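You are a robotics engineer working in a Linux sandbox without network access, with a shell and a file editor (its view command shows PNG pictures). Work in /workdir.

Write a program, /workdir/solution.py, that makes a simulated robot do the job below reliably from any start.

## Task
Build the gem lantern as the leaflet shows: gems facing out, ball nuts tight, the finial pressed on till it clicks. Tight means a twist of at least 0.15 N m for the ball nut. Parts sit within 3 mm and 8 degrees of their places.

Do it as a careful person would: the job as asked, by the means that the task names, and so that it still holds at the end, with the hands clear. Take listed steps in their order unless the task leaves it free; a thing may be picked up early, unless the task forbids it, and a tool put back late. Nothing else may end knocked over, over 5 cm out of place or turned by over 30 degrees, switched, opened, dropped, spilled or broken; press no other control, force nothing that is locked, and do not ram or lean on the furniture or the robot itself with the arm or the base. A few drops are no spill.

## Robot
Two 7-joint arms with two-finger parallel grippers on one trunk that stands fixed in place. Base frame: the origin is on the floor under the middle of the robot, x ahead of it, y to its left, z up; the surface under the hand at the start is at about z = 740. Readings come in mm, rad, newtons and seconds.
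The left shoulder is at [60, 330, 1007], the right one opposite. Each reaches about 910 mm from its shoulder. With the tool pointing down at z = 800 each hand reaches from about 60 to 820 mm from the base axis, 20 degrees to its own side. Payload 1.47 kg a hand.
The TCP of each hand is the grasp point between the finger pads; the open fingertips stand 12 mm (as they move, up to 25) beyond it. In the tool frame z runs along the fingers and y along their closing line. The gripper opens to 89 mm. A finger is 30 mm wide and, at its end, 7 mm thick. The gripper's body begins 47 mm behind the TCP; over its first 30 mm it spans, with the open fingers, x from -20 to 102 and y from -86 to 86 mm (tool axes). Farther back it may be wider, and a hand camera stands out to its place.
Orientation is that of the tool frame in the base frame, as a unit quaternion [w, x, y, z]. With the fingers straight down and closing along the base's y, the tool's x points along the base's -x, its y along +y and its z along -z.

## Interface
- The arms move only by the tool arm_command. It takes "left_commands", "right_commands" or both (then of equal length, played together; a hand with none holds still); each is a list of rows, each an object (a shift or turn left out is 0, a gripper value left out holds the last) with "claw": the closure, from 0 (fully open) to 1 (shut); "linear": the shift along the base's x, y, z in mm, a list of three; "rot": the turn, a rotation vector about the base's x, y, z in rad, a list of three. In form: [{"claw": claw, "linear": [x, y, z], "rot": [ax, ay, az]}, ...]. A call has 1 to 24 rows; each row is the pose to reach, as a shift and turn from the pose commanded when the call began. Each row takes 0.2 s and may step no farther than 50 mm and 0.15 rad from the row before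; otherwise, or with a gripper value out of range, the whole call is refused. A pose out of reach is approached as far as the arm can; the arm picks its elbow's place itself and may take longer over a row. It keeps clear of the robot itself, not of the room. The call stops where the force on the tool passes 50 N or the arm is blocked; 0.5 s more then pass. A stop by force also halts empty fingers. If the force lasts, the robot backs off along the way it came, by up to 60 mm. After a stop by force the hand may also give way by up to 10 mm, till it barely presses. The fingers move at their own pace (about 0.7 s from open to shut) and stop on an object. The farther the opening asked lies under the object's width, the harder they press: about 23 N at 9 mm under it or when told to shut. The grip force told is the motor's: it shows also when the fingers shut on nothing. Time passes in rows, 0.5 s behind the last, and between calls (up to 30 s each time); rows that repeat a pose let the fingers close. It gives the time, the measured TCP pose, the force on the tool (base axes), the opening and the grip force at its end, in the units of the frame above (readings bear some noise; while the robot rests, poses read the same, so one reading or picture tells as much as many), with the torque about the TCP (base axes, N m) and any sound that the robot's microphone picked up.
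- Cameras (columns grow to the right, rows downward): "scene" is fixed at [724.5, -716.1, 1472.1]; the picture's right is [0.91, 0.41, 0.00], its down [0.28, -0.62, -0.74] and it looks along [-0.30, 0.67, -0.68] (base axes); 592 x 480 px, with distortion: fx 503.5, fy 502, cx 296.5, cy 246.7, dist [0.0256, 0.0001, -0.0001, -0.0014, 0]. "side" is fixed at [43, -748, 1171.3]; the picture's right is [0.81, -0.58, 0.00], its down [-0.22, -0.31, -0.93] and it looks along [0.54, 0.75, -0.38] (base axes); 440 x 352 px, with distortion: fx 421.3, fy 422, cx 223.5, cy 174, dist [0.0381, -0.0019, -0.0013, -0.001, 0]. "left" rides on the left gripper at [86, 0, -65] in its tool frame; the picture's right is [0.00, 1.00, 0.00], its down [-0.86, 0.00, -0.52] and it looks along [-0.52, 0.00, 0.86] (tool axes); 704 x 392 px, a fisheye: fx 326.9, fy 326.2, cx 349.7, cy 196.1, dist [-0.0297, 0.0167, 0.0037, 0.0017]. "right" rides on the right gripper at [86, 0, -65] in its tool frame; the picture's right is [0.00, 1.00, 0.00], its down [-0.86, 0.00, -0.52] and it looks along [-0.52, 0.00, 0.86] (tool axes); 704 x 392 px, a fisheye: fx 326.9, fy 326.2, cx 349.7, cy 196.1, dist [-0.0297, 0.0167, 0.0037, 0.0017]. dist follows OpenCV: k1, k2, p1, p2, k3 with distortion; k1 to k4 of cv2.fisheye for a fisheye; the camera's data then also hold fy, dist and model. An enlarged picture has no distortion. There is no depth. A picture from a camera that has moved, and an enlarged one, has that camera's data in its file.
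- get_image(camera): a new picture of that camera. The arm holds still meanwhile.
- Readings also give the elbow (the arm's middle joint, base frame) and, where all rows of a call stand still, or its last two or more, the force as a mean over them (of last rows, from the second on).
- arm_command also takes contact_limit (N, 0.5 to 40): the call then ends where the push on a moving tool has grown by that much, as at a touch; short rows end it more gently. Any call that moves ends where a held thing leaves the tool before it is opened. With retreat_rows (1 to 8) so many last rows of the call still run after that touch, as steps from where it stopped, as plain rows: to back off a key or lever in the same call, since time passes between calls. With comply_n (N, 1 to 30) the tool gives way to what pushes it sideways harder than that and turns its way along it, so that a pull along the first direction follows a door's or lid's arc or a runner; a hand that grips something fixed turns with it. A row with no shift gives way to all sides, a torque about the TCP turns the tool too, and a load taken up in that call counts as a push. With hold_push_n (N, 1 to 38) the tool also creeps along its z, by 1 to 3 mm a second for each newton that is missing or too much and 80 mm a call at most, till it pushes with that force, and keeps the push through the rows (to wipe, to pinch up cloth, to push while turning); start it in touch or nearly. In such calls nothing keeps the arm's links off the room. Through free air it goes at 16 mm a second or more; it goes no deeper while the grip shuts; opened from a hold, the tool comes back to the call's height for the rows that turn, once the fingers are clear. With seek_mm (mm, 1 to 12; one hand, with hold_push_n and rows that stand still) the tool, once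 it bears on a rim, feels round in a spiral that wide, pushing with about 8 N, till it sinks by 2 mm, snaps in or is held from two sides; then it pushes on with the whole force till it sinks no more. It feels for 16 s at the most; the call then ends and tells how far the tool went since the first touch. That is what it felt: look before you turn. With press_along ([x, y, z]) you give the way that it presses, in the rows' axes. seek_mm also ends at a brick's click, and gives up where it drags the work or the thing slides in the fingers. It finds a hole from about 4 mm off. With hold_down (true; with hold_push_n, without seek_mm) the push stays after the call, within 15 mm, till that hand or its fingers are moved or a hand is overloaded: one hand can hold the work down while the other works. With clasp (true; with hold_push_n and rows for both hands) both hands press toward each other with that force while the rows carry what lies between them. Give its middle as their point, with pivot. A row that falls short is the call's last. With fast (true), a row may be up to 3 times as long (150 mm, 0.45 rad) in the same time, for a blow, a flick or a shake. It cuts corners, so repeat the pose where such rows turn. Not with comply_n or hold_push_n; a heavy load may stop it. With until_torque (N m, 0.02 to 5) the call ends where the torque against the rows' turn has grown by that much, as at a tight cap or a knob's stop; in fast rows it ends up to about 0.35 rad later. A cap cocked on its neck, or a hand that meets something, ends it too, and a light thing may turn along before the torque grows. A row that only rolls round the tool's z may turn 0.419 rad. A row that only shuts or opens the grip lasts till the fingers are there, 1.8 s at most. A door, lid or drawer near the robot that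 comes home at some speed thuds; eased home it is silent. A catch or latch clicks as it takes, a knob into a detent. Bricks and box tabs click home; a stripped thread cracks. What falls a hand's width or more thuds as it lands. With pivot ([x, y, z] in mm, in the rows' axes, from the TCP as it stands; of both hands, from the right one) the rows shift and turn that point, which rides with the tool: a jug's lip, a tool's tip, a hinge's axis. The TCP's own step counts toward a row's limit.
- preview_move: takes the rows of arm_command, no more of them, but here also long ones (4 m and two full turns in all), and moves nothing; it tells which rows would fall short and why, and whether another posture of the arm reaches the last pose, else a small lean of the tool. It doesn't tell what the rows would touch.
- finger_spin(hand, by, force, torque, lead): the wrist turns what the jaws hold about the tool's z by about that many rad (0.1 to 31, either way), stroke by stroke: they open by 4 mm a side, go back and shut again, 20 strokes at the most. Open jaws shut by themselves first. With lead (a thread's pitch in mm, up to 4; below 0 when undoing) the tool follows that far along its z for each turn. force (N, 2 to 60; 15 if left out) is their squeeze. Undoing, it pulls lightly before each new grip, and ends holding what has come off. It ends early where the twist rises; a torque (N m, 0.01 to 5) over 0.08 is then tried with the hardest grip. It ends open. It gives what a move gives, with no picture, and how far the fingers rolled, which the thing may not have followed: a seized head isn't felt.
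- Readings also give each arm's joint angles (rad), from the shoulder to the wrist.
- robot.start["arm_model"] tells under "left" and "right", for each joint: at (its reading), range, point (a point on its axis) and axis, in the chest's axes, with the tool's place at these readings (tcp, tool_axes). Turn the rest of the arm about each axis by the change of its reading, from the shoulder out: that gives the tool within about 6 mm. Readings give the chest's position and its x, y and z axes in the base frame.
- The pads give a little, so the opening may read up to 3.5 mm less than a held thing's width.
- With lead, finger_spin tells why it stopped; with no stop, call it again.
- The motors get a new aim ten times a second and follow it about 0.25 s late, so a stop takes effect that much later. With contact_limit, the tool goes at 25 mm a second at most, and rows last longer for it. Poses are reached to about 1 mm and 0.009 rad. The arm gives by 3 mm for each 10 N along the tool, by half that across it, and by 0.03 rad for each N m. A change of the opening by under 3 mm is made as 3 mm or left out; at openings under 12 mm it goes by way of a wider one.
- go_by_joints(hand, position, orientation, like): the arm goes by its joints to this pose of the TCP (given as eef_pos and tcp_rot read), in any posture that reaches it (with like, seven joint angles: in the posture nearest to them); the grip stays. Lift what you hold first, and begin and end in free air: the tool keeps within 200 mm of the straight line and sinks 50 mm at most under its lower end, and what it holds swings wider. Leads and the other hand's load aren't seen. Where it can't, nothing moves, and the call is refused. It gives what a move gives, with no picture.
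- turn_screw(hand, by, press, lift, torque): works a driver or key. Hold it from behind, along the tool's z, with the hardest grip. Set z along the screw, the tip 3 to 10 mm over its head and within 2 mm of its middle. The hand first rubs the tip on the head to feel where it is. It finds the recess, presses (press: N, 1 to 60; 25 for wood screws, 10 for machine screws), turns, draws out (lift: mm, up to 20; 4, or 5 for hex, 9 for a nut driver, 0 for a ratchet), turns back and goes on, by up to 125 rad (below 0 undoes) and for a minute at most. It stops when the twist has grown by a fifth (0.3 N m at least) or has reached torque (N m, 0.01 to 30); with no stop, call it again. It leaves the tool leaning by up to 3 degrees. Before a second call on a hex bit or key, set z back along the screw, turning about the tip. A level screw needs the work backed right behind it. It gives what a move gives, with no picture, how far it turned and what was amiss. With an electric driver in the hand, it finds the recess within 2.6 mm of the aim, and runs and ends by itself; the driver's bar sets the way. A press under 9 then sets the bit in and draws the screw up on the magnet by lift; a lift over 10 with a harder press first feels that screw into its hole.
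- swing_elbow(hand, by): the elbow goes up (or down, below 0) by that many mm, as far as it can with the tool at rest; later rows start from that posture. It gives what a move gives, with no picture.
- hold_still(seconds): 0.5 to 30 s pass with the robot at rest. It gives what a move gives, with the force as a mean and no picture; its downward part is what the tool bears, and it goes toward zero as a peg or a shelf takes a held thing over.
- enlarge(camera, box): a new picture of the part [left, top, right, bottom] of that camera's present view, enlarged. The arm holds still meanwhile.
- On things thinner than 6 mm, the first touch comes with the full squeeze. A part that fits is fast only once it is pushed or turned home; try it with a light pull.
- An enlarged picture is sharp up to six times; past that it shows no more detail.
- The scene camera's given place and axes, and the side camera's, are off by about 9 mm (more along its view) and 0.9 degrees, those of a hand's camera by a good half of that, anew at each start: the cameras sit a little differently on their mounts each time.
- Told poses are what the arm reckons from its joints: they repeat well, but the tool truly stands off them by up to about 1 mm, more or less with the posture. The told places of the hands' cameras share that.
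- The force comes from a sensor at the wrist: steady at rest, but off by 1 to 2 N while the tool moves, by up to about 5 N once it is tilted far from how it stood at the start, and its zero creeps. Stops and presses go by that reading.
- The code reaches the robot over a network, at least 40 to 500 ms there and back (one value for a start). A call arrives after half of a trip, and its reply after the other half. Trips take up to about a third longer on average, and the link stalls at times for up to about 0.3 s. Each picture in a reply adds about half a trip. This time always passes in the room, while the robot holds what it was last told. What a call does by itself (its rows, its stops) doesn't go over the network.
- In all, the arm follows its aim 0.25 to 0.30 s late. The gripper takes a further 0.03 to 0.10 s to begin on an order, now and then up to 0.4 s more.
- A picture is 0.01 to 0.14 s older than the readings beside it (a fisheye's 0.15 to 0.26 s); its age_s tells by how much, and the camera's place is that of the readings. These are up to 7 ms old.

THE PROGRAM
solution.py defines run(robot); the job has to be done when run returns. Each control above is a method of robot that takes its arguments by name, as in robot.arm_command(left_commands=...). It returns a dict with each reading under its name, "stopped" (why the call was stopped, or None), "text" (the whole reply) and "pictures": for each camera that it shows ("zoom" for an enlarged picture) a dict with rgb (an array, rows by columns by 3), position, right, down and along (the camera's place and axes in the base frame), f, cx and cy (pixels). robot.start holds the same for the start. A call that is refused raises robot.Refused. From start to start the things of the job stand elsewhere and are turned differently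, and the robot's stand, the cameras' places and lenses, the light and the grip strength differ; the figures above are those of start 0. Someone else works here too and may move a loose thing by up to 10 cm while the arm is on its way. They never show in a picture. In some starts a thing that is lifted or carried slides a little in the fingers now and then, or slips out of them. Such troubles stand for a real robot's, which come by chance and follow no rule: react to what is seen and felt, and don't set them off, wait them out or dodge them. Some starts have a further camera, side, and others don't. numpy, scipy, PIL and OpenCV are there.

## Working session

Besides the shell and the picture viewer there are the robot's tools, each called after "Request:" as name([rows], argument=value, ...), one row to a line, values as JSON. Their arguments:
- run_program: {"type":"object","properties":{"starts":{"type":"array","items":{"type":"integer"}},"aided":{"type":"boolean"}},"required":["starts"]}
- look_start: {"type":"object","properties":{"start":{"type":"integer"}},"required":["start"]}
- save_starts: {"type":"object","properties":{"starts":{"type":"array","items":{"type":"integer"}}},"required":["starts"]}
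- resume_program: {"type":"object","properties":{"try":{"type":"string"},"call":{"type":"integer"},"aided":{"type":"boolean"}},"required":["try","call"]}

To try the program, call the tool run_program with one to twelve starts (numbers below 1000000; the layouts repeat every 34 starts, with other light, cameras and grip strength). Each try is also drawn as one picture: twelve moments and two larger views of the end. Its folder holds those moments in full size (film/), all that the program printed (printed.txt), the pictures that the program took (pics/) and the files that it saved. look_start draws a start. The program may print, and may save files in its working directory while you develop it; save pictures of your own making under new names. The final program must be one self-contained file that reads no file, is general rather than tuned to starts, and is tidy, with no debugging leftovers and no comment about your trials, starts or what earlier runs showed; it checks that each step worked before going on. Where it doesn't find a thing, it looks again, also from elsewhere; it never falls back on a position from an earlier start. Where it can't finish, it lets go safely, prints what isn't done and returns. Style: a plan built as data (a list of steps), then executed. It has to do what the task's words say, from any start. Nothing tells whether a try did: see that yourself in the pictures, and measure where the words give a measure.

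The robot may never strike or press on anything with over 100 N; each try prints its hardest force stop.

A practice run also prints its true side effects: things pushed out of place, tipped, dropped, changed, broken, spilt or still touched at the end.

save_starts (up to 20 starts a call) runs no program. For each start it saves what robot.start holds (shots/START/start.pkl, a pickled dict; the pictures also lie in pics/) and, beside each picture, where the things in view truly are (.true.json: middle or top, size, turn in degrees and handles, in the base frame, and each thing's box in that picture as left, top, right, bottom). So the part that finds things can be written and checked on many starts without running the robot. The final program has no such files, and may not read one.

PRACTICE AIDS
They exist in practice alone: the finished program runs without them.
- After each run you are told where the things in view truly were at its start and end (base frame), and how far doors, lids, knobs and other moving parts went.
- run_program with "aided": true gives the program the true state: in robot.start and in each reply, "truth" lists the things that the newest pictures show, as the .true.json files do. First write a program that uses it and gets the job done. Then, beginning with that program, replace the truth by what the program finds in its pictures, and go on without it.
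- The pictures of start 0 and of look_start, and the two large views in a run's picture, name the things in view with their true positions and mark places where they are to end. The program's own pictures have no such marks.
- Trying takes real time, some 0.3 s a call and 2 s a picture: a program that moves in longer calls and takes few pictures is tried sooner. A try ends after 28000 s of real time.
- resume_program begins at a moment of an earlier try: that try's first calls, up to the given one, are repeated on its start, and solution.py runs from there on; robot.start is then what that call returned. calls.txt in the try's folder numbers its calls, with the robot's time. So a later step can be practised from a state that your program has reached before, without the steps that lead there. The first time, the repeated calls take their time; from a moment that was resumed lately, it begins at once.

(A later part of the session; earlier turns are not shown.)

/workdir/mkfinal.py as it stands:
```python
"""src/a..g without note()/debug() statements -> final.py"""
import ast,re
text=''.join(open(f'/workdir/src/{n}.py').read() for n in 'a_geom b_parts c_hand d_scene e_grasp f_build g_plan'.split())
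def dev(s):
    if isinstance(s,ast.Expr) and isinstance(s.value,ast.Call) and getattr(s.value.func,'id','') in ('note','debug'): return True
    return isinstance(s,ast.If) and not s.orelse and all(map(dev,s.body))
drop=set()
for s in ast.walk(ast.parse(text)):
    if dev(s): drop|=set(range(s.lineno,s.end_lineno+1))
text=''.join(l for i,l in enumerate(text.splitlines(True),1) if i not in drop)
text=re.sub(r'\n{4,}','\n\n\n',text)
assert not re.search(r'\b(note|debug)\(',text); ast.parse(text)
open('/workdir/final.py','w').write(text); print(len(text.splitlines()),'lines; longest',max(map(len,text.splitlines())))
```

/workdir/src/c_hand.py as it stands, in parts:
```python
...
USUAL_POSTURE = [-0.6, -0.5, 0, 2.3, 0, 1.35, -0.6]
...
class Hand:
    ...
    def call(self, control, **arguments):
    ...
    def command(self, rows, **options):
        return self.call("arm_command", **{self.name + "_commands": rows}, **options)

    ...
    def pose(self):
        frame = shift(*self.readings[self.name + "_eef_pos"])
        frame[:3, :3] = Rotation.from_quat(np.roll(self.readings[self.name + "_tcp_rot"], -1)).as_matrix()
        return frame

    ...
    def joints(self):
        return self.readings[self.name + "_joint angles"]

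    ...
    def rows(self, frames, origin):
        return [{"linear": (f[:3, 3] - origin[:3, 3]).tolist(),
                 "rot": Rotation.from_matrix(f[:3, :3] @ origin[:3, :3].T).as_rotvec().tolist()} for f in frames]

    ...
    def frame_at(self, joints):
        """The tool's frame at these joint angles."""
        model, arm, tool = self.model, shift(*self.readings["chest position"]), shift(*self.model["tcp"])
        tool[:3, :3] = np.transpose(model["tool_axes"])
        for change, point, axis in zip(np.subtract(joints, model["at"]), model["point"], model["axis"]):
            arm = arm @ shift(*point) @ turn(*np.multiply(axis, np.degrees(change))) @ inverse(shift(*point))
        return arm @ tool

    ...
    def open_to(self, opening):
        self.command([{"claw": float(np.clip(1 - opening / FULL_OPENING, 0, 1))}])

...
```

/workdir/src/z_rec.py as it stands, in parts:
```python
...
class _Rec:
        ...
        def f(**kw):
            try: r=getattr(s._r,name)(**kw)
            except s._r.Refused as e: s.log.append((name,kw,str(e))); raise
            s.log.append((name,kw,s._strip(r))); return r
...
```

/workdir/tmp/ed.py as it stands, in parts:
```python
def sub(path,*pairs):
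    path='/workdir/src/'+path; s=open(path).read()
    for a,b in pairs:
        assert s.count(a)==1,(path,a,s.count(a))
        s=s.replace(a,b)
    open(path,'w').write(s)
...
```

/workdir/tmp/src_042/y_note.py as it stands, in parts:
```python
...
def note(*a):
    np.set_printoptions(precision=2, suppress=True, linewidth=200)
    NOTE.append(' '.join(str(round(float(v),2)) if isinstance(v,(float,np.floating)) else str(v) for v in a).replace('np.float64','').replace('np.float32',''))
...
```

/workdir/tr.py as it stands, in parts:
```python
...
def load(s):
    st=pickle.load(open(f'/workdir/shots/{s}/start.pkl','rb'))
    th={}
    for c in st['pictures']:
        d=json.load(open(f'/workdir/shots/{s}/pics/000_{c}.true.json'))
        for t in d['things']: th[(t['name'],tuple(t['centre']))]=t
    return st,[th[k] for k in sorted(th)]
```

```bash
cd /workdir; cat src/c_hand.py
```

```text
# ---------------------------------------------------------------- hands

DOWN = turn(y=180)
CAMERA = shift(86.27, 0, -64.38) @ turn(y=-31.14) @ turn(z=90)
FULL_OPENING = 88.8
USUAL_POSTURE = [-0.6, -0.5, 0, 2.3, 0, 1.35, -0.6]


class Trouble(Exception):
    """A step did not go as it should."""


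def tool_frame(position, yaw, pitch=0.0):
    """At yaw 0 the camera is on the robot's side; pitch raises the camera."""
    return shift(*position) @ turn(z=yaw) @ turn(y=pitch) @ DOWN


def fingertip(opening):
    """How far the fingertips stand beyond the TCP."""
    return float(np.sqrt(55 ** 2 - (opening / 2 - 9.035) ** 2) - 30.04)


def fingers(opening):
    tip, solids = fingertip(opening), []
    for side in (-1, 1):
        for half, inner, outer, end in ((14.5, 0.1, 2.5, tip - 1.15), (15.25, 1.9, 7.5, tip), (8.4, 5, 13.9, tip - 12)):
            rim = ((half, tip - 36), (half, end - 1), (half - 1, end))
            solids.append(Convex([(way * x, side * (opening / 2 + y), z)
                                  for way in (-1, 1) for x, z in rim for y in (inner, outer)], creases=False))
    return Shape(solids)


@functools.cache
def jaws(opening):
    """The fingers with their knuckles and the housing: what the hand's own camera sees of it."""
    tip, half = fingertip(opening), opening / 2
    knuckle = ((half + 2, -36), (half + 16, -40), (half + 53, -64), (half + 50, -85), (half / 2, -75))
    return Shape([
        *fingers(opening).solids,
        *(Convex([(x, side * y, tip + z) for x in (-14, 14) for y, z in knuckle]) for side in (-1, 1)),
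        Convex([(way * x, y, z) for way in (-1, 1) for y in (-52, 52) for x, z in ((26, -46), (38, -150))])])


@functools.cache
def gripper(opening):
    """The whole hand, with its wrist and camera."""
    return Shape([
        *jaws(opening).solids, lathe([(42, -150), (50, -280)], sides=12), block([-57, -33], [-16, 16], [-118, -80]),
        Convex([(x, y, z) for y in (-13, 13) for x, z in ((35, -126), (35, -112), (75, -77), (97, -64), (110, -84))])])


class Hand:
    """One arm, with its gripper and camera."""

    def __init__(self, robot, name, readings):
        self.robot, self.name, self.readings = robot, name, readings
        self.model = model = readings["arm_model"][name]
        self.shoulder = np.add(readings["chest position"], model["point"][1])
        self.side = np.sign(self.shoulder[1])
        self.roll_sense = -np.sign(np.dot(model["axis"][6], model["tool_axes"][2]))
        self.lens = readings["pictures"][name]
        self.mount = np.eye(4)
        self.told_camera = shift(*apply(inverse(self.pose), self.lens["position"]) - CAMERA[:3, 3]) @ CAMERA
        self.calibrated, self.grasp, self.heard, self.balks = False, None, "", []
        self.table = np.zeros(2, np.float32)

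    def call(self, control, **arguments):
        try:
            reply = getattr(self.robot, control)(**arguments)
        except self.robot.Refused as refusal:
            raise Trouble(f"{control} was refused: {refusal}") from refusal
        self.readings.update(reply)
        self.heard += reply["text"].partition("heard:")[2]
        if self.slipped:
            raise Trouble(f"the {self.grasp.thing.kind.name} slipped out of the fingers")
        return reply

    def command(self, rows, **options):
        return self.call("arm_command", **{self.name + "_commands": rows}, **options)

    @property
    def pose(self):
        frame = shift(*self.readings[self.name + "_eef_pos"])
        frame[:3, :3] = Rotation.from_quat(np.roll(self.readings[self.name + "_tcp_rot"], -1)).as_matrix()
        return frame

    @property
    def opening(self):
        return self.readings[self.name + "_gripper_width"]

    @property
    def force(self):
        return np.array(self.readings[self.name + "_ft_force"])

    @property
    def joints(self):
        return self.readings[self.name + "_joint angles"]

    @property
    def slipped(self):
        return bool(self.grasp) and self.opening < self.grasp.width - 5

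    @property
    def wound(self):
        return abs(self.joints[2]) > 1.7 or self.joints[5] < 0

    def winding(self, frame, near=180.0):
        """The tool's yaw from the arm's heading. The wrist cannot turn through 0 or 360."""
        swing = self.swing(frame)
        yaw = heading(-(turn(*-swing) @ frame)[:3, 0])
        return near + wrap(yaw - heading(frame[:3, 3] - self.shoulder) - near)

    @staticmethod
    def swing(frame):
        axis = np.cross([0, 0, -1], frame[:3, 2])[:2]
        return axis / max(norm(axis), 1e-9) * (180 - lean(frame))

    def reach_left(self, frame):
        """How far the arm is from being stretched, folded up or at the other shoulder, with the tool at this frame."""
        arm, across = apply(inverse(frame), self.shoulder * [[1, 1, 1], [1, -1, 1]]) + [0, 0, 247]
        span = np.hypot(norm(arm[:2]) - 76, arm[2])
        return min(648 - span, span - 150, norm(across) - 240)

    def raised(self, frame, by):
        """The frame raised by that much, or as far as the arm reaches."""
        rises = [rise for rise in np.arange(by, 0, -4) if self.reach_left(shift(z=rise) @ frame) > 6]
        return shift(z=max(rises, default=0)) @ frame

    def stations(self, goals):
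        """The present pose and the goals as rows of position, swing and unwound yaw."""
        roll = 180 + self.roll_sense * np.degrees(self.joints[6])
        rows, near = [], roll
        for frame in [self.pose, *goals]:
            if not rows or norm(frame[:3, 0] - last[:3, 0]) > 0.3:
                winding = self.winding(frame, 180 if rows else roll)
            else:
                winding = self.winding(frame, near)
            rows.append([*frame[:3, 3], *self.swing(frame), winding + heading(frame[:3, 3] - self.shoulder)])
            last, near = frame, winding
        return np.array(rows)

    def path(self, goals, step=46.0, since=0):
        """Frames 0.2 s apart that lead through the goals, easing in and out of each."""
        frames, stations = [], self.stations(goals)[since:]
        for a, b in zip(stations, stations[1:]):
            count = int(1.5 * max(norm(b[:3] - a[:3]) / step, norm(b[3:] - a[3:]) / 7.5)) + 1
            for t in np.arange(1, count + 1) / count:
                s = a + (b - a) * t * t * (3 - 2 * t)
                frames.append(shift(*s[:3]) @ turn(*s[3:5]) @ turn(z=s[5]) @ DOWN)
        return frames

    def rows(self, frames, origin):
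        return [{"linear": (f[:3, 3] - origin[:3, 3]).tolist(),
                 "rot": Rotation.from_matrix(f[:3, :3] @ origin[:3, :3].T).as_rotvec().tolist()} for f in frames]

    def move(self, *goals, step=46.0):
        # An elbow that has sunk behind the shoulder would go round it, till the first joint is at its stop.
        if self.joints[1] < -0.4 and abs(self.joints[2]) > 0.4 and self.miss(goals[-1]) > 100:
            if self.grasp:
                self.command([{"linear": [0, 0, 15]}])
            self.call("swing_elbow", hand=self.name, by=200)
        frames, origin = self.path(goals, step), self.pose
        for k in range(0, len(frames), 22):
            reply = self.command(self.rows(frames[k:k + 22], origin))
            origin = frames[k:k + 22][-1]
            if not reply["stopped"] and 5 < self.miss(origin) < 45:
                note(" again", (origin - self.pose)[:3, 3], self.miss(origin))
                reply = self.command(self.rows(self.path([origin], step), self.pose))
            if reply["stopped"] or self.miss(origin) > 15:
                self.balks += [goals[-1]] * (2 if reply["stopped"] else 1)
                raise Trouble(f"the {self.name} arm stopped short: {reply['stopped'] or 'out of reach'}")

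    def miss(self, frame):
        return gap(self.pose, frame)

    def feel(self, goal, limit, step, **options):
        """Goes straight to a goal until the push has grown by limit; tells whether it did."""
        origin = self.pose
        way, swing = goal[:3, 3] - origin[:3, 3], Rotation.from_matrix(goal[:3, :3] @ origin[:3, :3].T).as_rotvec()
        count = int(max(norm(way), 100 * norm(swing)) / step) + 1
        for k in range(0, count, 24):
            rows = [{"linear": (way * i / count).tolist(), "rot": (swing * i / count).tolist()}
                    for i in range(1, min(24, count - k) + 1)]
            if self.command(rows, contact_limit=limit, **options)["stopped"]:
                return True
        return False

    def frame_at(self, joints):
        """The tool's frame at these joint angles."""
        model, arm, tool = self.model, shift(*self.readings["chest position"]), shift(*self.model["tcp"])
        tool[:3, :3] = np.transpose(model["tool_axes"])
        for change, point, axis in zip(np.subtract(joints, model["at"]), model["point"], model["axis"]):
            arm = arm @ shift(*point) @ turn(*np.multiply(axis, np.degrees(change))) @ inverse(shift(*point))
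        return arm @ tool

    def unwind(self):
        """Takes the usual posture for a tool that points down near the shoulder, by stages if there is no direct way."""
        self.call("swing_elbow", hand=self.name, by=400)
        goal = self.pose
        for stages in (1, 4):
            postures = np.linspace(self.joints, USUAL_POSTURE, stages + 1)[1:]
            frames = [*map(self.frame_at, postures[:-1]), goal]
            note(" unwind", stages, [f[:3, 3].round() for f in frames])
            if all(frame[2, 3] > goal[2, 3] - 60 for frame in frames):
                with contextlib.suppress(Trouble):
                    for frame, posture in zip(frames, postures):
                        self.call("go_by_joints", hand=self.name, position=frame[:3, 3].tolist(), like=posture.tolist(),
                                  orientation=np.roll(Rotation.from_matrix(frame[:3, :3]).as_quat(), 1).tolist())
                    return

    def open_to(self, opening):
        self.command([{"claw": float(np.clip(1 - opening / FULL_OPENING, 0, 1))}])

    def settle(self):
        self.call("hold_still", seconds=0.5)

    def look(self, points):
        """An enlarged picture that takes in the points, as far as the camera sees them."""
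        seen = apply(inverse(self.pose @ CAMERA @ self.mount), points)
        angle = np.arctan2(norm(seen[:, :2]), seen[:, 2])
        angle *= 1 + sum(k * angle ** (2 * i + 2) for i, k in enumerate(self.lens["dist"]))
        pixels = [self.lens["cx"], self.lens["cy"]] + seen[:, :2] * (self.lens["f"] * angle / norm(seen[:, :2]))[:, None]
        size = np.array(self.lens["rgb"].shape[1::-1])
        margin = np.maximum(6, (100 - np.ptp(pixels, axis=0)) / 2)
        low = np.clip(pixels.min(0) - margin, [100, 0], size - [160, 60])
        high = np.clip(pixels.max(0) + margin, low + 60, size - [100, 0])
        picture = self.call("enlarge", camera=self.name, box=[*low.tolist(), *high.tolist()])["pictures"]["zoom"]
        told = shift(*picture["position"])
        told[:3, :3] = Rotation.from_matrix(np.column_stack([picture[k] for k in ("right", "down", "along")])).as_matrix()
        tool = told @ inverse(self.told_camera)
        view = View(picture, tool @ CAMERA @ self.mount, self.table)
        view.tool, view.cover = tool, [(jaws(round(self.opening)), tool)]
        return view

    def calibrate(self):
        """Finds how the camera sits on its mount, from pictures of the fingers; tells whether it did."""
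        sightings = []
        for opening in (18, FULL_OPENING):
            self.open_to(opening)
            shape = fingers(self.opening)
            view = self.look(apply(self.pose, np.vstack([1.25 * shape.corners, [0, 0, 45]])))
            view.cover = []
            sightings.append(Sighting(view, shape, lambda x: np.eye(4), camera=lambda x: CAMERA @ nudge(x), shade=1))
        x = search(sightings, np.zeros(6), (0, 15, 1), (1, 15, 1), (2, 24, 2))
        x, share = fit(sightings, x, [4, 4, 4, 0.5, 0.5, 0.5], (2, 1.6, 1, 0.6, 0.4, 0.4, 0.3))
        if share > 0.62:
            self.mount, self.calibrated = nudge(x), True
        return self.calibrated

    def learn_table(self, views):
        """Takes the commonest green in these pictures as the table's colour in this camera."""
        green = np.vstack([view.chroma()[::6, ::6].reshape(-1, 2) for view in views])
        green = green[(green[:, 0] < -0.07) & (green.sum(1) < -0.18)]
        for _ in range(3):
            green = green[norm(green - np.median(green, 0)) < 0.1]
        self.table[:] = np.median(green, 0)
```

```bash
cd /workdir; sed -n 60,110p src/f_build.py; cat res.py; ls runs | tail -8; cat src/z_rec.py; cat src/g_plan.py
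```

```text
        start = lead[-1] if lead else hand.pose
        for margin, inward, level in itertools.product((14, 6), (0, 70, 140), np.arange(goal[2, 3], 1150, 20)):
            goals = [raised(start, level), raised(goal, level)]
            if inward:
                goals[1:1] = [raised(drawn_in(start, inward), level), raised(drawn_in(goal, inward), level)]
            if passable(goals, margin):
                return [*lead, *goals, goal]
        raise Trouble(f"no free way for the {hand.name} hand")

    def travel(self, hand, goal):
        """Takes the working hand to a goal; the idle one gives way if it has to."""
        if hand.wound and hand.miss(goal) > 200:
            self.park(hand)
        goals, idle = self.route(hand, goal), self.other(hand)
        frames, corners = hand.path(goals), gripper(round(FULL_OPENING)).corners
        apart = cKDTree(apply(idle.pose, corners)).query(swept(frames, corners))[0].min()
        if apart < 90 or min((frame[1, 3] - idle.pose[1, 3]) * hand.side for frame in frames) < 60:
            self.park(idle)
        hand.move(*goals)

    def park(self, hand):
        """Takes a hand aside; what it holds stays well over the table."""
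        goal = tool_frame([450 if hand.grasp else 330, 520 * hand.side, HIGH], 180)
        if norm(goal[:3, 3] - hand.pose[:3, 3]) > 10:
            hand.move(*self.route(hand, goal))
        if hand.wound:
            hand.unwind()

    def watch(self, hand, seat):
        """Puts the idle hand where its camera sees a seat from the side, and a pane there not edge on."""
        if hand.wound:
            self.park(hand)
        room, place, options = Room(self.scene.cover()), self.scene.place(seat), []
        host = self.scene.host(seat).frame
        busy = cKDTree(apply(self.other(hand).pose, gripper(round(FULL_OPENING)).skin))
        for bearing, distance, skew in itertools.product(hand.side * np.arange(60, 141, 10), (350, 390), (0, -20, 20)):
            eye = host[:3, 3] + distance * unit(bearing) + [0, 0, 330]
            tool = tool_frame(eye, bearing + 180 + skew, -28) @ shift(*-CAMERA[:3, 3])
            slant = abs(wrap(bearing - heading(host[:3, 0]), 90))
            cost = strain(hand, tool, 0) + crowding(room, tool, [FULL_OPENING]) + distance / 100 + abs(skew) / 15
            cost += 20 * (busy.query(apply(tool, gripper(round(FULL_OPENING)).corners))[0].min() < 70)
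            if seat.kind is PANE:
                cost += max(0, 28 - abs(wrap(heading(eye - place[:3, 3]) - heading(place[:3, 0]), 180))) / 3
            cost += abs(abs(bearing) - BEARINGS[self.attempt]) / 25 + abs(slant - 27) / 15
            options.append((cost, len(options), tool))
        tool = min(options)[2]
        if norm(tool[:3, 3] - hand.pose[:3, 3]) > 30 or norm(tool[:3, 0] - hand.pose[:3, 0]) > 0.1:
            hand.move(*self.route(hand, tool))
        if hand.opening < 80:
            hand.open_to(FULL_OPENING)

# res.py run step [last] [as_step]: appends the state before that step to solution.py; prints the call to resume at
import sys,pickle,glob,zlib,base64,os
d=glob.glob('/workdir/runs/'+sys.argv[1])[0]; k=int(sys.argv[2]); last=int(sys.argv[3]) if len(sys.argv)>3 else 99
if os.path.exists(d+'/steps.pkl'): call,st=[(c,s) for c,s,i in pickle.load(open(d+'/steps.pkl','rb')) if i==k][0]
else: call,st=pickle.load(open(d+'/cap.pkl','rb'))['steps'][k]
start=pickle.load(open(d+'/rec.pkl','rb'))[0][2]
first=int(sys.argv[4]) if len(sys.argv)>4 else k
open('/workdir/solution.py','a').write('\n_RESUME=%r\n'%base64.b64encode(zlib.compress(pickle.dumps((first,last,start,st)))))
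print(os.path.basename(d),'call',call+len(open(d+'/calls.txt').readlines())-len(pickle.load(open(d+'/rec.pkl','rb')))+1)
045_start562
045_start565
045_start569
045_start572
045_start575
046_start547
047_start547
048_start569


import pickle as _pickle, time as _time, base64 as _b64, zlib as _zlib, traceback as _tb
class _Rec:
    def __init__(s,robot):
        s._r=robot; s.start=robot.start; s.Refused=robot.Refused; s.log=[('start',{},s._strip(robot.start))]
    def _strip(s,r):
        r=dict(r); r['pictures']={c:{k:(v if k!='rgb' else v.shape) for k,v in p.items()} for c,p in (r.get('pictures') or {}).items()}; return r
    def __getattr__(s,name):
        def f(**kw):
            try: r=getattr(s._r,name)(**kw)
            except s._r.Refused as e: s.log.append((name,kw,str(e))); raise
            s.log.append((name,kw,s._strip(r))); return r
        return f
def _state(b):
    T=b.scene.things; g=lambda q:q and (b.hands.index(q.hand),T.index(q.thing),q.in_hand.copy(),q.width)
    return dict(things=[(t.kind.name,t.frame.copy(),T.index(t.on) if t.on else None,t.lost,t.hue) for t in T],vague=[t.vague for t in T],bare=np.packbits(b.scene.bare),
        hands=[(h.mount.copy(),h.table.copy(),g(h.grasp)) for h in b.hands],parallax=b.parallax.copy(),latest=g(b.latest))
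def _restore(b,st):
    T=b.scene.things; g=lambda q:q and Grasp(b.hands[q[0]],T[q[1]],q[2],q[3])
    for t,(n,f,on,lost,hue) in zip(T,st['things']): t.frame=f.copy(); t.on=None if on is None else T[on]; t.lost=lost; t.hue=hue
    for t,v in zip(T,st.get('vague') or [t.kind is FINIAL and not t.on for t in T]): t.vague=v
    b.scene.bare=np.unpackbits(st['bare'])[:b.scene.bare.size].reshape(b.scene.bare.shape)
    for h,(m,tb,q) in zip(b.hands,st['hands']): h.mount=m; h.table[:]=tb; h.calibrated=True; h.grasp=g(q)
    b.parallax=st['parallax']; b.latest=g(st.get('latest'))
_run=run; _carry=carry_out; _STEPS=[]; _RESUME=None; _FIRST=0
def carry_out(builder,name,action,arguments):
    _STEPS.append((len(builder.hands[0].robot.log)-1,_state(builder),_FIRST+len(_STEPS))); note('STEP',_STEPS[-1][2],_STEPS[-1][0],action.__name__,round(_time.process_time()))
    return _carry(builder,name,action,arguments)
def run(robot):
    global _FIRST
    r=_Rec(robot)
    if _RESUME:
        _FIRST,last,start,st=_pickle.loads(_zlib.decompress(_b64.b64decode(_RESUME)))
        r.start={**start,**robot.start,'pictures':{c:dict(p,rgb=np.zeros(p['rgb'],np.uint8)) for c,p in start['pictures'].items()}}
        r.log[0]=('start',{},r._strip(r.start))
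        PLAN[:]=PLAN[_FIRST:last]; init=Builder.__init__
        def again(b,robot):
            init(b,robot); _restore(b,st)
            for h in b.hands: h.told_camera=Hand(None,h.name,start).told_camera
        Builder.__init__=again
    try: _run(r)
    except Exception: note('CRASH',_tb.format_exc()); raise
    finally:
        _pickle.dump(r.log,open('rec.pkl','wb')); _pickle.dump(_STEPS,open('steps.pkl','wb'))
        if 'NOTE' in globals(): open('notes.txt','w').write('\n'.join(NOTE)+'\n')


# ---------------------------------------------------------------- the plan

SEATS = [Seat(HOLDER, shift(z=18), 5, 30, (BASE,)),
         Seat(CANDLE, shift(z=22.5), 27.5, 53, (HOLDER,)),
         *(Seat(POST, shift(x, y, 14), 114.3, 139, (BASE,), slack=2.3) for x, y in RODS),
         *(Seat(PANE, turn(z=side) @ shift(0, 44, 18), 96, 133, (POST,), hue, slack=12)
           for side, hue in ((0, "pink"), (90, "teal"), (270, "teal"), (180, "pink"))),
         Seat(TOP, shift(z=114), 14.3, 39, (BASE, POST)),
         *(Seat(NUT, shift(x, y, 119), 9.3, 34, (BASE, TOP), slack=7.8) for x, y in RODS),
         Seat(DOME, shift(z=127), 6, 36, (TOP, NUT), slack=1.8),
         Seat(FINIAL, shift(z=162), 9, 34, (DOME,), slack=4)]

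FASTENINGS = {NUT: ("tighten", Builder.tighten), FINIAL: ("press home", Builder.press)}

PLAN = [("find the things", Builder.find_things, ()),
        ("bring the base within reach", Builder.fetch_base, ()),
        ("make room around the base", Builder.make_room, ()),
        *((f"{verb} a {seat.kind.name}", action, (seat,)) for seat in SEATS
          for verb, action in [("fit", Builder.fit_part), FASTENINGS.get(seat.kind, (None, None))] if action),
        ("take the hands away", Builder.withdraw, ())]
TRIES = len(BEARINGS)


def carry_out(builder, name, action, arguments):
    """Does one step, trying again after a trouble or a search that finds nothing; tells whether it got done."""
    for builder.attempt in range(TRIES):
        try:
            if builder.attempt:
                builder.recover()
            action(builder, *arguments)
            return True
        except (Trouble, ValueError) as trouble:
            note("TROUBLE", builder.hands[0].readings["t"], trouble, "" if isinstance(trouble, Trouble) else _tb.format_exc())
            print(f"While trying to {name}: {trouble}.")
    return False


def run(robot):
    builder = Builder(robot)
    for k, step in enumerate(PLAN):
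        if not carry_out(builder, *step):
            print("Not done:", "; ".join(name for name, _, _ in PLAN[k:-1] or [step]))
            carry_out(builder, *PLAN[-1])
            return
    print("The lantern is built.")
```

```bash
cd /workdir; d=$(ls -d runs/047*); echo $d; head -c 3000 $d/printed.txt; echo; tail -n +436 $d/calls.txt | head -30 | cut -c1-220; tail -5 solution.py | cut -c1-300
```

```text
runs/047_start547
While trying to fit a post: the left arm stopped short: out of reach.
While trying to fit a post: the left arm stopped short: out of reach.
While trying to fit a post: the left arm stopped short: out of reach.
While trying to fit a post: the left arm stopped short: out of reach.
While trying to fit a post: the left arm stopped short: out of reach.
While trying to fit a post: the left arm stopped short: out of reach.
While trying to fit a post: the left arm stopped short: out of reach.
While trying to fit a post: the left arm stopped short: out of reach.
While trying to fit a post: the left arm stopped short: out of reach.
While trying to fit a post: the left arm stopped short: out of reach.
While trying to fit a post: the left arm stopped short: out of reach.
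While trying to fit a post: the left arm stopped short: out of reach.
Not done: fit a post
While trying to fit a post: the left arm stopped short: out of reach.
While trying to fit a post: the left arm stopped short: out of reach.
While trying to fit a post: the left arm stopped short: out of reach.
While trying to fit a post: the left arm stopped short: out of reach.
While trying to fit a post: the left arm stopped short: out of reach.
While trying to fit a post: the left arm stopped short: out of reach.
While trying to fit a post: the left arm stopped short: out of reach.
While trying to fit a post: the left arm stopped short: out of reach.
While trying to fit a post: the left arm stopped short: out of reach.
While trying to fit a post: the left arm stopped short: out of reach.
While trying to fit a post: the left arm stopped short: out of reach.
While trying to fit a post: the left arm stopped short: out of reach.

436 772.5 s arm_command
437 774.0 s swing_elbow
438 779.1 s arm_command
439 780.3 s arm_command
440 781.5 s swing_elbow
441 783.5 s go_by_joints
442 788.5 s arm_command
443 791.2 s arm_command
444 792.2 s arm_command
445 793.4 s arm_command
446 794.5 s arm_command
447 795.7 s arm_command
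448 796.8 s arm_command
449 798.0 s arm_command
450 799.1 s arm_command
451 800.3 s arm_command
452 801.4 s arm_command
453 802.6 s arm_command
454 805.5 s arm_command
455 806.5 s arm_command
456 807.7 s arm_command
457 808.9 s arm_command
458 810.0 s arm_command
459 811.2 s arm_command
460 812.3 s arm_command
461 813.5 s arm_command
462 814.6 s arm_command
463 815.8 s arm_command
464 816.9 s arm_command
465 817.9 s arm_command
    finally:
        _pickle.dump(r.log,open('rec.pkl','wb')); _pickle.dump(_STEPS,open('steps.pkl','wb'))
        if 'NOTE' in globals(): open('notes.txt','w').write('\n'.join(NOTE)+'\n')

_RESUME=b'eJztnQt8E1W6wCdN+oCtFBQBkTVx19WKUPqmZVlnACWuXQrCiiCPNm2nTUtJSppCQaBBhLYYXkuQq/euC7K6FxdZFlxEZZlBFnB3RSuurIJIQLiARRpQl4AxufNMM5lnMpO04Hw/fs3knO+c//d95zHnnJkWh2792vs1AC7pRb2L+i5ypTuT6+3Wujq4wlXs1NnhRrtryrYEALCPMGRmZPashSvtJTBcWVJnrR9hmJZTkJeRP8SQnZeXUTjEkJVZkJ2RN4NUspfXldisWLFpWLkhBuJHFnVFqe
```

```bash
cd /workdir; python3 - <<'E'
import pickle,numpy as np
log=pickle.load(open('runs/047_start547/rec.pkl','rb'))
n=0
for i,(name,kw,r) in enumerate(log):
    if name in('go_by_joints','swing_elbow') and n<9:
        n+=1
        print(i,name,{k:(np.round(v,2).tolist() if not isinstance(v,str) else v) for k,v in kw.items()}, r if isinstance(r,str) else (r['left_joint angles'],r['left_eef_pos'],r['stopped']))
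print(log[0][2]['arm_model']['left']['range'])
E
grep unwind runs/047_start547/notes.txt | head -4; head -8 runs/047_start547/notes.txt | cut -c1-200; grep -c . runs/047_start547/calls.txt; sed -n 405,416p runs/047_start547/calls.txt
```

```text
28 swing_elbow {'hand': 'left', 'by': 200} ([-1.939, -0.661, 2.705, 2.712, 0.414, -0.976, 0.375], [467.9, 111.7, 783.8], None)
31 swing_elbow {'hand': 'left', 'by': 400} ([-1.211, 0.764, 1.461, 1.377, 2.377, -1.632, -2.997], [449.7, 520.5, 1045.6], None)
32 go_by_joints {'hand': 'left', 'position': [449.7, 520.5, 1045.6], 'like': [-0.6, -0.5, 0.0, 2.3, 0.0, 1.35, -0.6], 'orientation': [-0.0, 1.0, -0.0, 0.0]} it found no way there; nothing moved
33 go_by_joints {'hand': 'left', 'position': [604.84, 623.01, 1093.22], 'like': [-1.06, 0.45, 1.1, 1.61, 1.78, -0.89, -2.4], 'orientation': [-0.29, 0.89, 0.08, 0.35]} ([-1.037, 0.433, 1.059, 1.607, 1.799, -0.871, -2.402], [605.4, 622.5, 1093.4], None)
34 go_by_joints {'hand': 'left', 'position': [689.81, 564.7, 1188.13], 'like': [-0.91, 0.13, 0.73, 1.84, 1.19, -0.14, -1.8], 'orientation': [-0.24, 0.8, -0.11, 0.53]} it found no way there; nothing moved
[[-3.05433, 3.05433], [-2.02458, 2.05949], [-3.05433, 3.05433], [-0.05236, 3.15905], [-3.05433, 3.05433], [-1.65806, 3.10669], [-3.05433, 3.05433]]
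 unwind 1 [array([ 450.,  520., 1046.])]
 unwind 4 [array([ 605.,  623., 1093.]), array([ 690.,  565., 1188.]), array([ 600.,  499., 1125.]), array([ 450.,  520., 1046.])]
STEP 8 0 fit_part 1
plan post 12.49 ('left', 18, 55) (array([428.,  28.]), 0)
 side [0, 0, 0, 0, 0, 0, 0, 0, 0, 0, 0, 0, 0, 0, 0, 0, 0, 0]
rests post [(90, (0.9)), (0, (0.44)), (90, (0.9)), (90, (0.43)), (91, (0.41)), (90, (0.42)), (91, (0.96)), (90, (0.46)), (90, (0.37)), (91, (0.45))]
examined [500.23 107.04 748.75] 90.55 d001
plan post 12.52 ('left', 18, 55) (array([428.,  28.]), 0)
 side [0, 0, 0, 0, 1, 1, 0, 0, 1, 1, 1, 1, 1, 1, 1, 1, 1, 1]
see post left [549.32  97.4  749.81] [-0.05 -0.41  0.58] 90.03 0.97 d002
465
405 701.5 s arm_command
406 702.4 s arm_command
407 703.5 s arm_command
408 704.9 s arm_command
409 706.1 s hold_still
410 710.5 s arm_command
411 716.4 s arm_command
412 717.5 s arm_command
413 722.8 s arm_command
414 728.1 s arm_command
415 731.7 s arm_command
416 732.9 s hold_still
```

```bash
cd /workdir/tmp; cat > e_unw.py <<'E'
from ed import *
sub('c_hand.py',('''            postures = np.linspace(self.joints, USUAL_POSTURE, stages + 1)[1:]
            frames = [*map(self.frame_at, postures[:-1]), goal]
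            note(" unwind", stages, [f[:3, 3].round() for f in frames])
            if all(frame[2, 3] > goal[2, 3] - 60 for frame in frames):
                with contextlib.suppress(Trouble):
                    for frame, posture in zip(frames, postures):
                        self.call("go_by_joints", hand=self.name, position=frame[:3, 3].tolist(), like=posture.tolist(),
                                  orientation=np.roll(Rotation.from_matrix(frame[:3, :3]).as_quat(), 1).tolist())
                    return
''','''            postures = np.linspace(self.joints, USUAL_POSTURE, stages + 1)[1:]
            for frame, posture in zip([*map(self.frame_at, postures[:-1]), goal], postures):
                if frame[2, 3] > goal[2, 3] - 60:
                    with contextlib.suppress(Trouble):
                        self.call("go_by_joints", hand=self.name, position=frame[:3, 3].tolist(), like=posture.tolist(),
                                  orientation=np.roll(Rotation.from_matrix(frame[:3, :3]).as_quat(), 1).tolist())
                    note(" unwind", stages, frame[:3, 3].round(), self.joints)
            if not self.wound:
                return
'''))
E
python3 e_unw.py; cd ..; ./mk.sh; python3 res.py 045_start547 8 9
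```

```text
045_start547 call 409
```

Request:
resume_program(try="045_start547", call=409)

```text
start 547: the program ran to its end; ended at 816 s after 60 calls; force stops 0; side effects: ln post is still touched; picture: runs/049_start547/film.png
truly, at the start (base frame, mm): lantern base middle [623.0, 104.0, 804.0], turned 175.0 degrees; grooved post middle [437.0, 366.0, 802.0], turned -80.0 degrees; gem pane middle [557.0, 247.0, 793.0], turned -92.0 degrees; grooved post middle [488.0, 375.0, 802.0], turned -80.0 degrees; gem pane middle [605.0, 245.0, 793.0], turned -92.0 degrees; grooved post middle [539.0, 384.0, 802.0], turned -80.0 degrees; gem pane middle [701.0, 242.0, 793.0], turned -92.0 degrees; grooved post middle [590.0, 393.0, 802.0], turned -80.0 degrees; gem pane middle [653.0, 243.0, 793.0], turned -92.0 degrees; votive holder middle [390.0, -127.0, 756.0], turned 144.0 degrees; votive candle middle [501.0, 57.0, 779.0], turned -45.0 degrees; lantern top middle [517.0, -81.0, 749.0], turned 27.0 degrees; lantern dome middle [770.0, -182.0, 762.0], turned 11.0 degrees; ball nut middle [397.0, -309.0, 752.0], turned 28.0 degrees; ball nut middle [642.0, -171.0, 752.0], turned -82.0 degrees; ball nut middle [484.0, -201.0, 752.0], turned 40.0 degrees
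truly, at the end (base frame, mm): lantern base middle [623.0, 104.0, 804.0], turned 175.0 degrees; grooved post middle [448.0, 163.0, 963.0], turned -163.0 degrees; gem pane middle [557.0, 247.0, 793.0], turned -92.0 degrees; grooved post middle [583.0, 151.0, 804.0], turned -95.0 degrees; gem pane middle [605.0, 245.0, 793.0], turned -92.0 degrees; grooved post middle [576.0, 63.0, 804.0], turned -95.0 degrees; gem pane middle [701.0, 242.0, 793.0], turned -92.0 degrees; grooved post middle [663.0, 56.0, 804.0], turned -95.0 degrees; gem pane middle [653.0, 243.0, 793.0], turned -92.0 degrees; votive holder middle [624.0, 103.0, 774.0], turned 167.0 degrees; votive candle middle [623.0, 103.0, 801.0], turned -20.0 degrees; lantern top middle [517.0, -81.0, 749.0], turned 27.0 degrees; lantern dome middle [770.0, -182.0, 762.0], turned 11.0 degrees; ball nut middle [397.0, -309.0, 752.0], turned 28.0 degrees; ball nut middle [642.0, -171.0, 752.0], turned -82.0 degrees; ball nut middle [484.0, -201.0, 752.0], turned 40.0 degrees
While trying to fit a post: the left arm stopped short: out of reach.
While trying to fit a post: the left arm stopped short: out of reach.
While trying to fit a post: the left arm stopped short: out of reach.
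While trying to fit a post: the left arm stopped short: out of reach.
While trying to fit a post: the left arm stopped short: out of reach.
While trying to fit a post: the left arm stopped short: out of reach.
While trying to fit a post: the left arm stopped short: out of reach.
While trying to fit a post: the left arm stopped short: out of reach.
While trying to fit a post: the left arm stopped short: out of reach.
While trying to fit a post: the left arm stopped short: out of reach.
While trying to fit a post: the left arm stopped short: out of reach.
While trying to fit a post: the left arm stopped short: out of reach.
Not done: fit a post
While trying to fit a post: the left arm stopped short: out of reach.
While trying to fit a post: the left arm stopped short: out of reach.
While trying to fit a post: the left arm stopped short: out of reach.
While trying to fit a post: the left arm stopped short: out of reach.
While trying to fit a post: the left arm stopped short: out of reach.
While trying to fit a post: the left arm stopped short: out of reach.
While trying to fit a post: the left arm stopped short: out of reach.
While trying to fit a post: the left arm stopped short: out of reach.
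While trying to fit a post: the left arm stopped short: out of reach.
While trying to fit a post: the left arm stopped short: out of reach.
While trying to fit a post: the left arm stopped short: out of reach.
While trying to fit a post: the left arm stopped short: out of reach.
```

```bash
cd /workdir; grep -n "unwind" runs/049_start547/notes.txt | head -12; python3 - <<'E'
import pickle,numpy as np
log=pickle.load(open('runs/049_start547/rec.pkl','rb'))
for i,(name,kw,r) in enumerate(log):
    if 20<i<42:
        print(i,name,{k:(np.round(v,2).tolist() if not isinstance(v,str) else v) for k,v in kw.items()} if name!='arm_command' else '', r if isinstance(r,str) else (r.get('left_joint angles'),r.get('left_eef_pos'),r['stopped']))
E
```

```text
12: unwind 1 [ 450.  520. 1046.] [-1.215, 0.77, 1.47, 1.377, 2.374, -1.635, -2.993]
13: unwind 4 [ 605.  622. 1092.] [-1.051, 0.438, 1.079, 1.613, 1.792, -0.871, -2.396]
14: unwind 4 [ 691.  564. 1187.] [-1.051, 0.438, 1.079, 1.613, 1.792, -0.871, -2.396]
15: unwind 4 [ 601.  498. 1125.] [-1.051, 0.438, 1.079, 1.613, 1.792, -0.871, -2.396]
16: unwind 4 [ 450.  520. 1046.] [-1.051, 0.438, 1.079, 1.613, 1.792, -0.871, -2.396]
21 arm_command  ([-1.429, -0.902, 2.14, 2.763, 0.051, -0.852, 0.955], [468.6, 112.5, 795.6], None)
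22 arm_command  ([-1.473, -0.993, 2.211, 2.731, 0.08, -0.899, 0.991], [467.1, 112.6, 771.4], None)
23 hold_still {'seconds': 0.5} ([-1.473, -0.993, 2.211, 2.731, 0.08, -0.899, 0.991], [467.2, 112.5, 771.6], None)
24 enlarge {'camera': 'left', 'box': [307.77, 128.85, 407.77, 392.0]} (None, None, None)
25 arm_command  ([-1.487, -1.002, 2.22, 2.724, 0.08, -0.913, 1.0], [468.5, 112.5, 769.5], None)
26 arm_command  ([-1.482, -1.002, 2.222, 2.724, 0.087, -0.906, 1.002], [468.3, 112.5, 769.2], None)
27 arm_command  ([-1.456, -0.948, 2.176, 2.747, 0.061, -0.881, 0.977], [468.3, 112.6, 783.7], None)
28 swing_elbow {'hand': 'left', 'by': 200} ([-1.948, -0.661, 2.714, 2.71, 0.421, -0.979, 0.377], [468.6, 112.3, 783.9], None)
29 arm_command  ([-1.23, 0.812, 1.55, 1.408, 2.323, -1.655, -2.936], [450.0, 515.2, 1045.9], None)
30 arm_command  ([-1.216, 0.792, 1.501, 1.377, 2.347, -1.651, -2.976], [449.8, 520.8, 1046.9], None)
31 swing_elbow {'hand': 'left', 'by': 400} ([-1.215, 0.77, 1.47, 1.377, 2.374, -1.635, -2.993], [449.7, 520.1, 1046.2], None)
32 go_by_joints {'hand': 'left', 'position': [449.7, 520.1, 1046.2], 'like': [-0.6, -0.5, 0.0, 2.3, 0.0, 1.35, -0.6], 'orientation': [0.0, 1.0, -0.0, 0.0]} it found no way there; nothing moved
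33 go_by_joints {'hand': 'left', 'position': [605.31, 622.32, 1092.28], 'like': [-1.06, 0.45, 1.1, 1.61, 1.78, -0.89, -2.39], 'orientation': [-0.29, 0.89, 0.09, 0.35]} ([-1.051, 0.438, 1.079, 1.613, 1.792, -0.871, -2.396], [605.0, 622.8, 1092.1], None)
34 go_by_joints {'hand': 'left', 'position': [690.53, 563.92, 1186.92], 'like': [-0.91, 0.14, 0.74, 1.84, 1.19, -0.14, -1.8], 'orientation': [-0.24, 0.8, -0.11, 0.53]} it found no way there; nothing moved
35 go_by_joints {'hand': 'left', 'position': [600.53, 498.24, 1124.58], 'like': [-0.75, -0.18, 0.37, 2.07, 0.59, 0.6, -1.2], 'orientation': [-0.08, 0.91, -0.21, 0.36]} it found no way there; nothing moved
36 go_by_joints {'hand': 'left', 'position': [449.7, 520.1, 1046.2], 'like': [-0.6, -0.5, 0.0, 2.3, 0.0, 1.35, -0.6], 'orientation': [0.0, 1.0, -0.0, 0.0]} it found no way there; nothing moved
37 arm_command  ([0.279, 0.911, 0.81, 1.442, 2.107, -1.653, -3.054], [462.6, 134.2, 896.4], None)
38 arm_command  ([0.274, 0.895, 0.817, 1.445, 2.114, -1.663, -3.06], [461.1, 135.1, 904.1], None)
39 arm_command  ([0.264, 0.873, 0.826, 1.464, 2.121, -1.655, -3.054], [459.6, 136.1, 909.7], None)
40 arm_command  ([0.26, 0.862, 0.831, 1.464, 2.126, -1.663, -3.06], [458.5, 136.7, 915.9], None)
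41 arm_command  ([0.257, 0.846, 0.834, 1.477, 2.128, -1.665, -3.054], [457.2, 137.4, 921.1], None)
```

```bash
cd /workdir/tmp; cat > e_unw.py <<'E'
from ed import *
s=open('../src/c_hand.py').read()
a=s.index('    def unwind(self):'); b=s.index('    def open_to(self')
s=s[:a]+'''    def take_posture(self, frame, posture):
        """Goes by the joints to a frame, in about that posture, if there is a way."""
        with contextlib.suppress(Trouble):
            self.call("go_by_joints", hand=self.name, position=frame[:3, 3].tolist(), like=list(posture),
                      orientation=np.roll(Rotation.from_matrix(frame[:3, :3]).as_quat(), 1).tolist())
        note(" posture", frame[:3, 3].round(), self.joints)

    def unwind(self):
        """Takes the usual posture for a tool that points down near the shoulder."""
        self.call("swing_elbow", hand=self.name, by=400)
        goal = self.pose
        self.take_posture(goal, USUAL_POSTURE)
        if self.joints[5] < 0:
            # A wrist that is bent the wrong way is led through its straight position in short steps.
            for share in (0.25, 1 / 3, 0.5):
                aim = np.add(self.joints, share * np.subtract(USUAL_POSTURE, self.joints))
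                frames = [self.frame_at(posture) for posture in np.linspace(self.joints, aim, 16)]
                if min(frame[2, 3] for frame in frames) > goal[2, 3] - 60:
                    self.command(self.rows(frames[1:], frames[0]))
                note(" led", aim.round(2), self.joints, self.pose[:3, 3].round())
            self.take_posture(goal, USUAL_POSTURE)

'''+s[b:]
open('../src/c_hand.py','w').write(s)
E
python3 e_unw.py; cd ..; ./mk.sh; python3 res.py 045_start547 8 9
```

```text
045_start547 call 409
```

Request:
resume_program(try="045_start547", call=409)

```text
start 547: the program ran to its end; ended at 877 s after 80 calls; force stops 0; side effects: none; picture: runs/050_start547/film.png
truly, at the start (base frame, mm): lantern base middle [623.0, 104.0, 804.0], turned 175.0 degrees; grooved post middle [437.0, 366.0, 802.0], turned -80.0 degrees; gem pane middle [557.0, 247.0, 793.0], turned -92.0 degrees; grooved post middle [488.0, 375.0, 802.0], turned -80.0 degrees; gem pane middle [605.0, 245.0, 793.0], turned -92.0 degrees; grooved post middle [539.0, 384.0, 802.0], turned -80.0 degrees; gem pane middle [701.0, 242.0, 793.0], turned -92.0 degrees; grooved post middle [590.0, 393.0, 802.0], turned -80.0 degrees; gem pane middle [653.0, 243.0, 793.0], turned -92.0 degrees; votive holder middle [390.0, -127.0, 756.0], turned 144.0 degrees; votive candle middle [501.0, 57.0, 779.0], turned -45.0 degrees; lantern top middle [517.0, -81.0, 749.0], turned 27.0 degrees; lantern dome middle [770.0, -182.0, 762.0], turned 11.0 degrees; ball nut middle [397.0, -309.0, 752.0], turned 28.0 degrees; ball nut middle [642.0, -171.0, 752.0], turned -82.0 degrees; ball nut middle [484.0, -201.0, 752.0], turned 40.0 degrees
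truly, at the end (base frame, mm): lantern base middle [623.0, 104.0, 804.0], turned 175.0 degrees; grooved post middle [671.0, 144.0, 804.0], turned -95.0 degrees; gem pane middle [557.0, 247.0, 793.0], turned -92.0 degrees; grooved post middle [583.0, 151.0, 804.0], turned -95.0 degrees; gem pane middle [605.0, 245.0, 793.0], turned -92.0 degrees; grooved post middle [576.0, 63.0, 804.0], turned -95.0 degrees; gem pane middle [701.0, 242.0, 793.0], turned -92.0 degrees; grooved post middle [663.0, 56.0, 804.0], turned -95.0 degrees; gem pane middle [653.0, 243.0, 793.0], turned -92.0 degrees; votive holder middle [624.0, 103.0, 774.0], turned 167.0 degrees; votive candle middle [623.0, 103.0, 801.0], turned -20.0 degrees; lantern top middle [517.0, -81.0, 749.0], turned 27.0 degrees; lantern dome middle [770.0, -182.0, 762.0], turned 11.0 degrees; ball nut middle [397.0, -309.0, 752.0], turned 28.0 degrees; ball nut middle [642.0, -171.0, 752.0], turned -82.0 degrees; ball nut middle [484.0, -201.0, 752.0], turned 40.0 degrees
The lantern is built.
```

```bash
cd /workdir; grep -n "posture\| led" runs/050_start547/notes.txt | head -12
```

```text
12: posture [ 450.  520. 1046.] [-1.201, 0.756, 1.44, 1.365, 2.391, -1.634, -3.007]
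13: led [-1.05  0.44  1.08  1.6   1.79 -0.89 -2.41] [-1.101, 0.489, 1.176, 1.607, 1.726, -0.937, -2.375] [ 603.  625. 1096.]
14: led [-0.93  0.16  0.78  1.84  1.15 -0.17 -1.78] [-1.23, 0.365, 1.257, 1.646, 1.644, -0.377, -2.482] [ 694.  560. 1184.]
15: led [-0.92 -0.07  0.63  1.97  0.82  0.49 -1.54] [-1.082, -0.077, 0.787, 1.972, 0.852, 0.497, -1.56] [ 658.  465. 1139.]
16: posture [ 450.  520. 1046.] [-0.756, -0.159, 0.278, 1.977, 0.044, 1.321, -0.492]
```

```bash
cd /workdir; cp final.py tmp/final_prev.py; python3 mkfinal.py; cp final.py solution.py; cp -r src tmp/src_051; wc -l solution.py; python3 -m pyflakes solution.py 2>&1 | head; python3 -c "import ast;ast.parse(open('solution.py').read())"; grep -n "note\|_RESUME\|open(\|pickle\|truth" solution.py; diff tmp/final_prev.py solution.py
```

```text
1906 lines; longest 128
1906 solution.py
python3.13: No module named pyflakes
489a490
> USUAL_POSTURE = [-0.6, -0.5, 0, 2.3, 0, 1.35, -0.6]
540c541
<         model = readings["arm_model"][name]
---
>         self.model = model = readings["arm_model"][name]
545a547
>         self.told_camera = shift(*apply(inverse(self.pose), self.lens["position"]) - CAMERA[:3, 3]) @ CAMERA
651c653
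<                 self.balks.append(goals[-1])
---
>                 self.balks += [goals[-1]] * (2 if reply["stopped"] else 1)
668a671,684
>     def frame_at(self, joints):
>         """The tool's frame at these joint angles."""
>         model, arm, tool = self.model, shift(*self.readings["chest position"]), shift(*self.model["tcp"])
>         tool[:3, :3] = np.transpose(model["tool_axes"])
>         for change, point, axis in zip(np.subtract(joints, model["at"]), model["point"], model["axis"]):
>             arm = arm @ shift(*point) @ turn(*np.multiply(axis, np.degrees(change))) @ inverse(shift(*point))
>         return arm @ tool
> 
>     def take_posture(self, frame, posture):
>         """Goes by the joints to a frame, in about that posture, if there is a way."""
>         with contextlib.suppress(Trouble):
>             self.call("go_by_joints", hand=self.name, position=frame[:3, 3].tolist(), like=list(posture),
>                       orientation=np.roll(Rotation.from_matrix(frame[:3, :3]).as_quat(), 1).tolist())
> 
670c686
<         """Takes the usual posture for a tool that points down near the shoulder, if there is a way to it."""
---
>         """Takes the usual posture for a tool that points down near the shoulder."""
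672,674c688,697
<         with contextlib.suppress(Trouble):
<             self.call("go_by_joints", hand=self.name, position=self.readings[self.name + "_eef_pos"],
<                       orientation=self.readings[self.name + "_tcp_rot"], like=[-0.6, -0.5, 0, 2.3, 0, 1.35, -0.6])
---
>         goal = self.pose
>         self.take_posture(goal, USUAL_POSTURE)
>         if self.joints[5] < 0:
>             # A wrist that is bent the wrong way is led through its straight position in short steps.
>             for share in (0.25, 1 / 3, 0.5):
>                 aim = np.add(self.joints, share * np.subtract(USUAL_POSTURE, self.joints))
>                 frames = [self.frame_at(posture) for posture in np.linspace(self.joints, aim, 16)]
>                 if min(frame[2, 3] for frame in frames) > goal[2, 3] - 60:
>                     self.command(self.rows(frames[1:], frames[0]))
>             self.take_posture(goal, USUAL_POSTURE)
695,697c718,720
<         view = View(picture, told @ self.mount, self.table)
<         view.tool = told @ inverse(CAMERA)
<         view.cover = [(jaws(round(self.opening)), view.tool)]
---
>         tool = told @ inverse(self.told_camera)
>         view = View(picture, tool @ CAMERA @ self.mount, self.table)
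>         view.tool, view.cover = tool, [(jaws(round(self.opening)), tool)]
923c946
<         views = nearest(views, thing.middle)
---
>         views, over_table = nearest(views, thing.middle), grown(self.inland, 30) > 0
937c960
<             best = np.argsort(-score)[:150]
---
>             best = np.argsort(np.where(over_table[cells(poses)], -score, np.inf))[:150]
1007a1031,1034
>             if kind is POST and lean(frame) < 20:
>                 middle = apply(frame, kind.shape.middle)
>                 ground = Room(self.cover()).top[cells(middle + circle(4, 0))].max()
>                 proposals += [(response, shift(*middle[:2], ground) @ turn(z=z)) for z in (0, 30, 60)]
1105c1132,1133
<     if reach < 7 or lean(tool) < 120:
---
>     balks = sum(gap(tool, balk) < 200 for balk in hand.balks)
>     if reach < 7 or lean(tool) < 120 or balks > 3:
1109c1137
<     return cost + sum(8 for balk in hand.balks if gap(tool, balk) < 200) if twist < 148 else np.inf
---
>     return cost + 8 * balks if twist < 148 else np.inf
1426c1454
<         options = (grasp for rise in (0, 15, 50, 110)
---
>         options = (Grasp(grasp.hand, thing, inverse(grasp.tool) @ thing.frame, grasp.width) for rise in (0, 15, 50, 110)
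1428c1456
<         grasp = next(options, None)
---
>         grasp = next((grasp for grasp in options if crowding(room, grasp.above, [FULL_OPENING]) < 1), None)
1431,1432c1459
<         hand, grasp.in_hand, grasp.thing = grasp.hand, inverse(grasp.tool) @ thing.frame, thing
<         grasp.other_end = False
---
>         hand = grasp.hand
```

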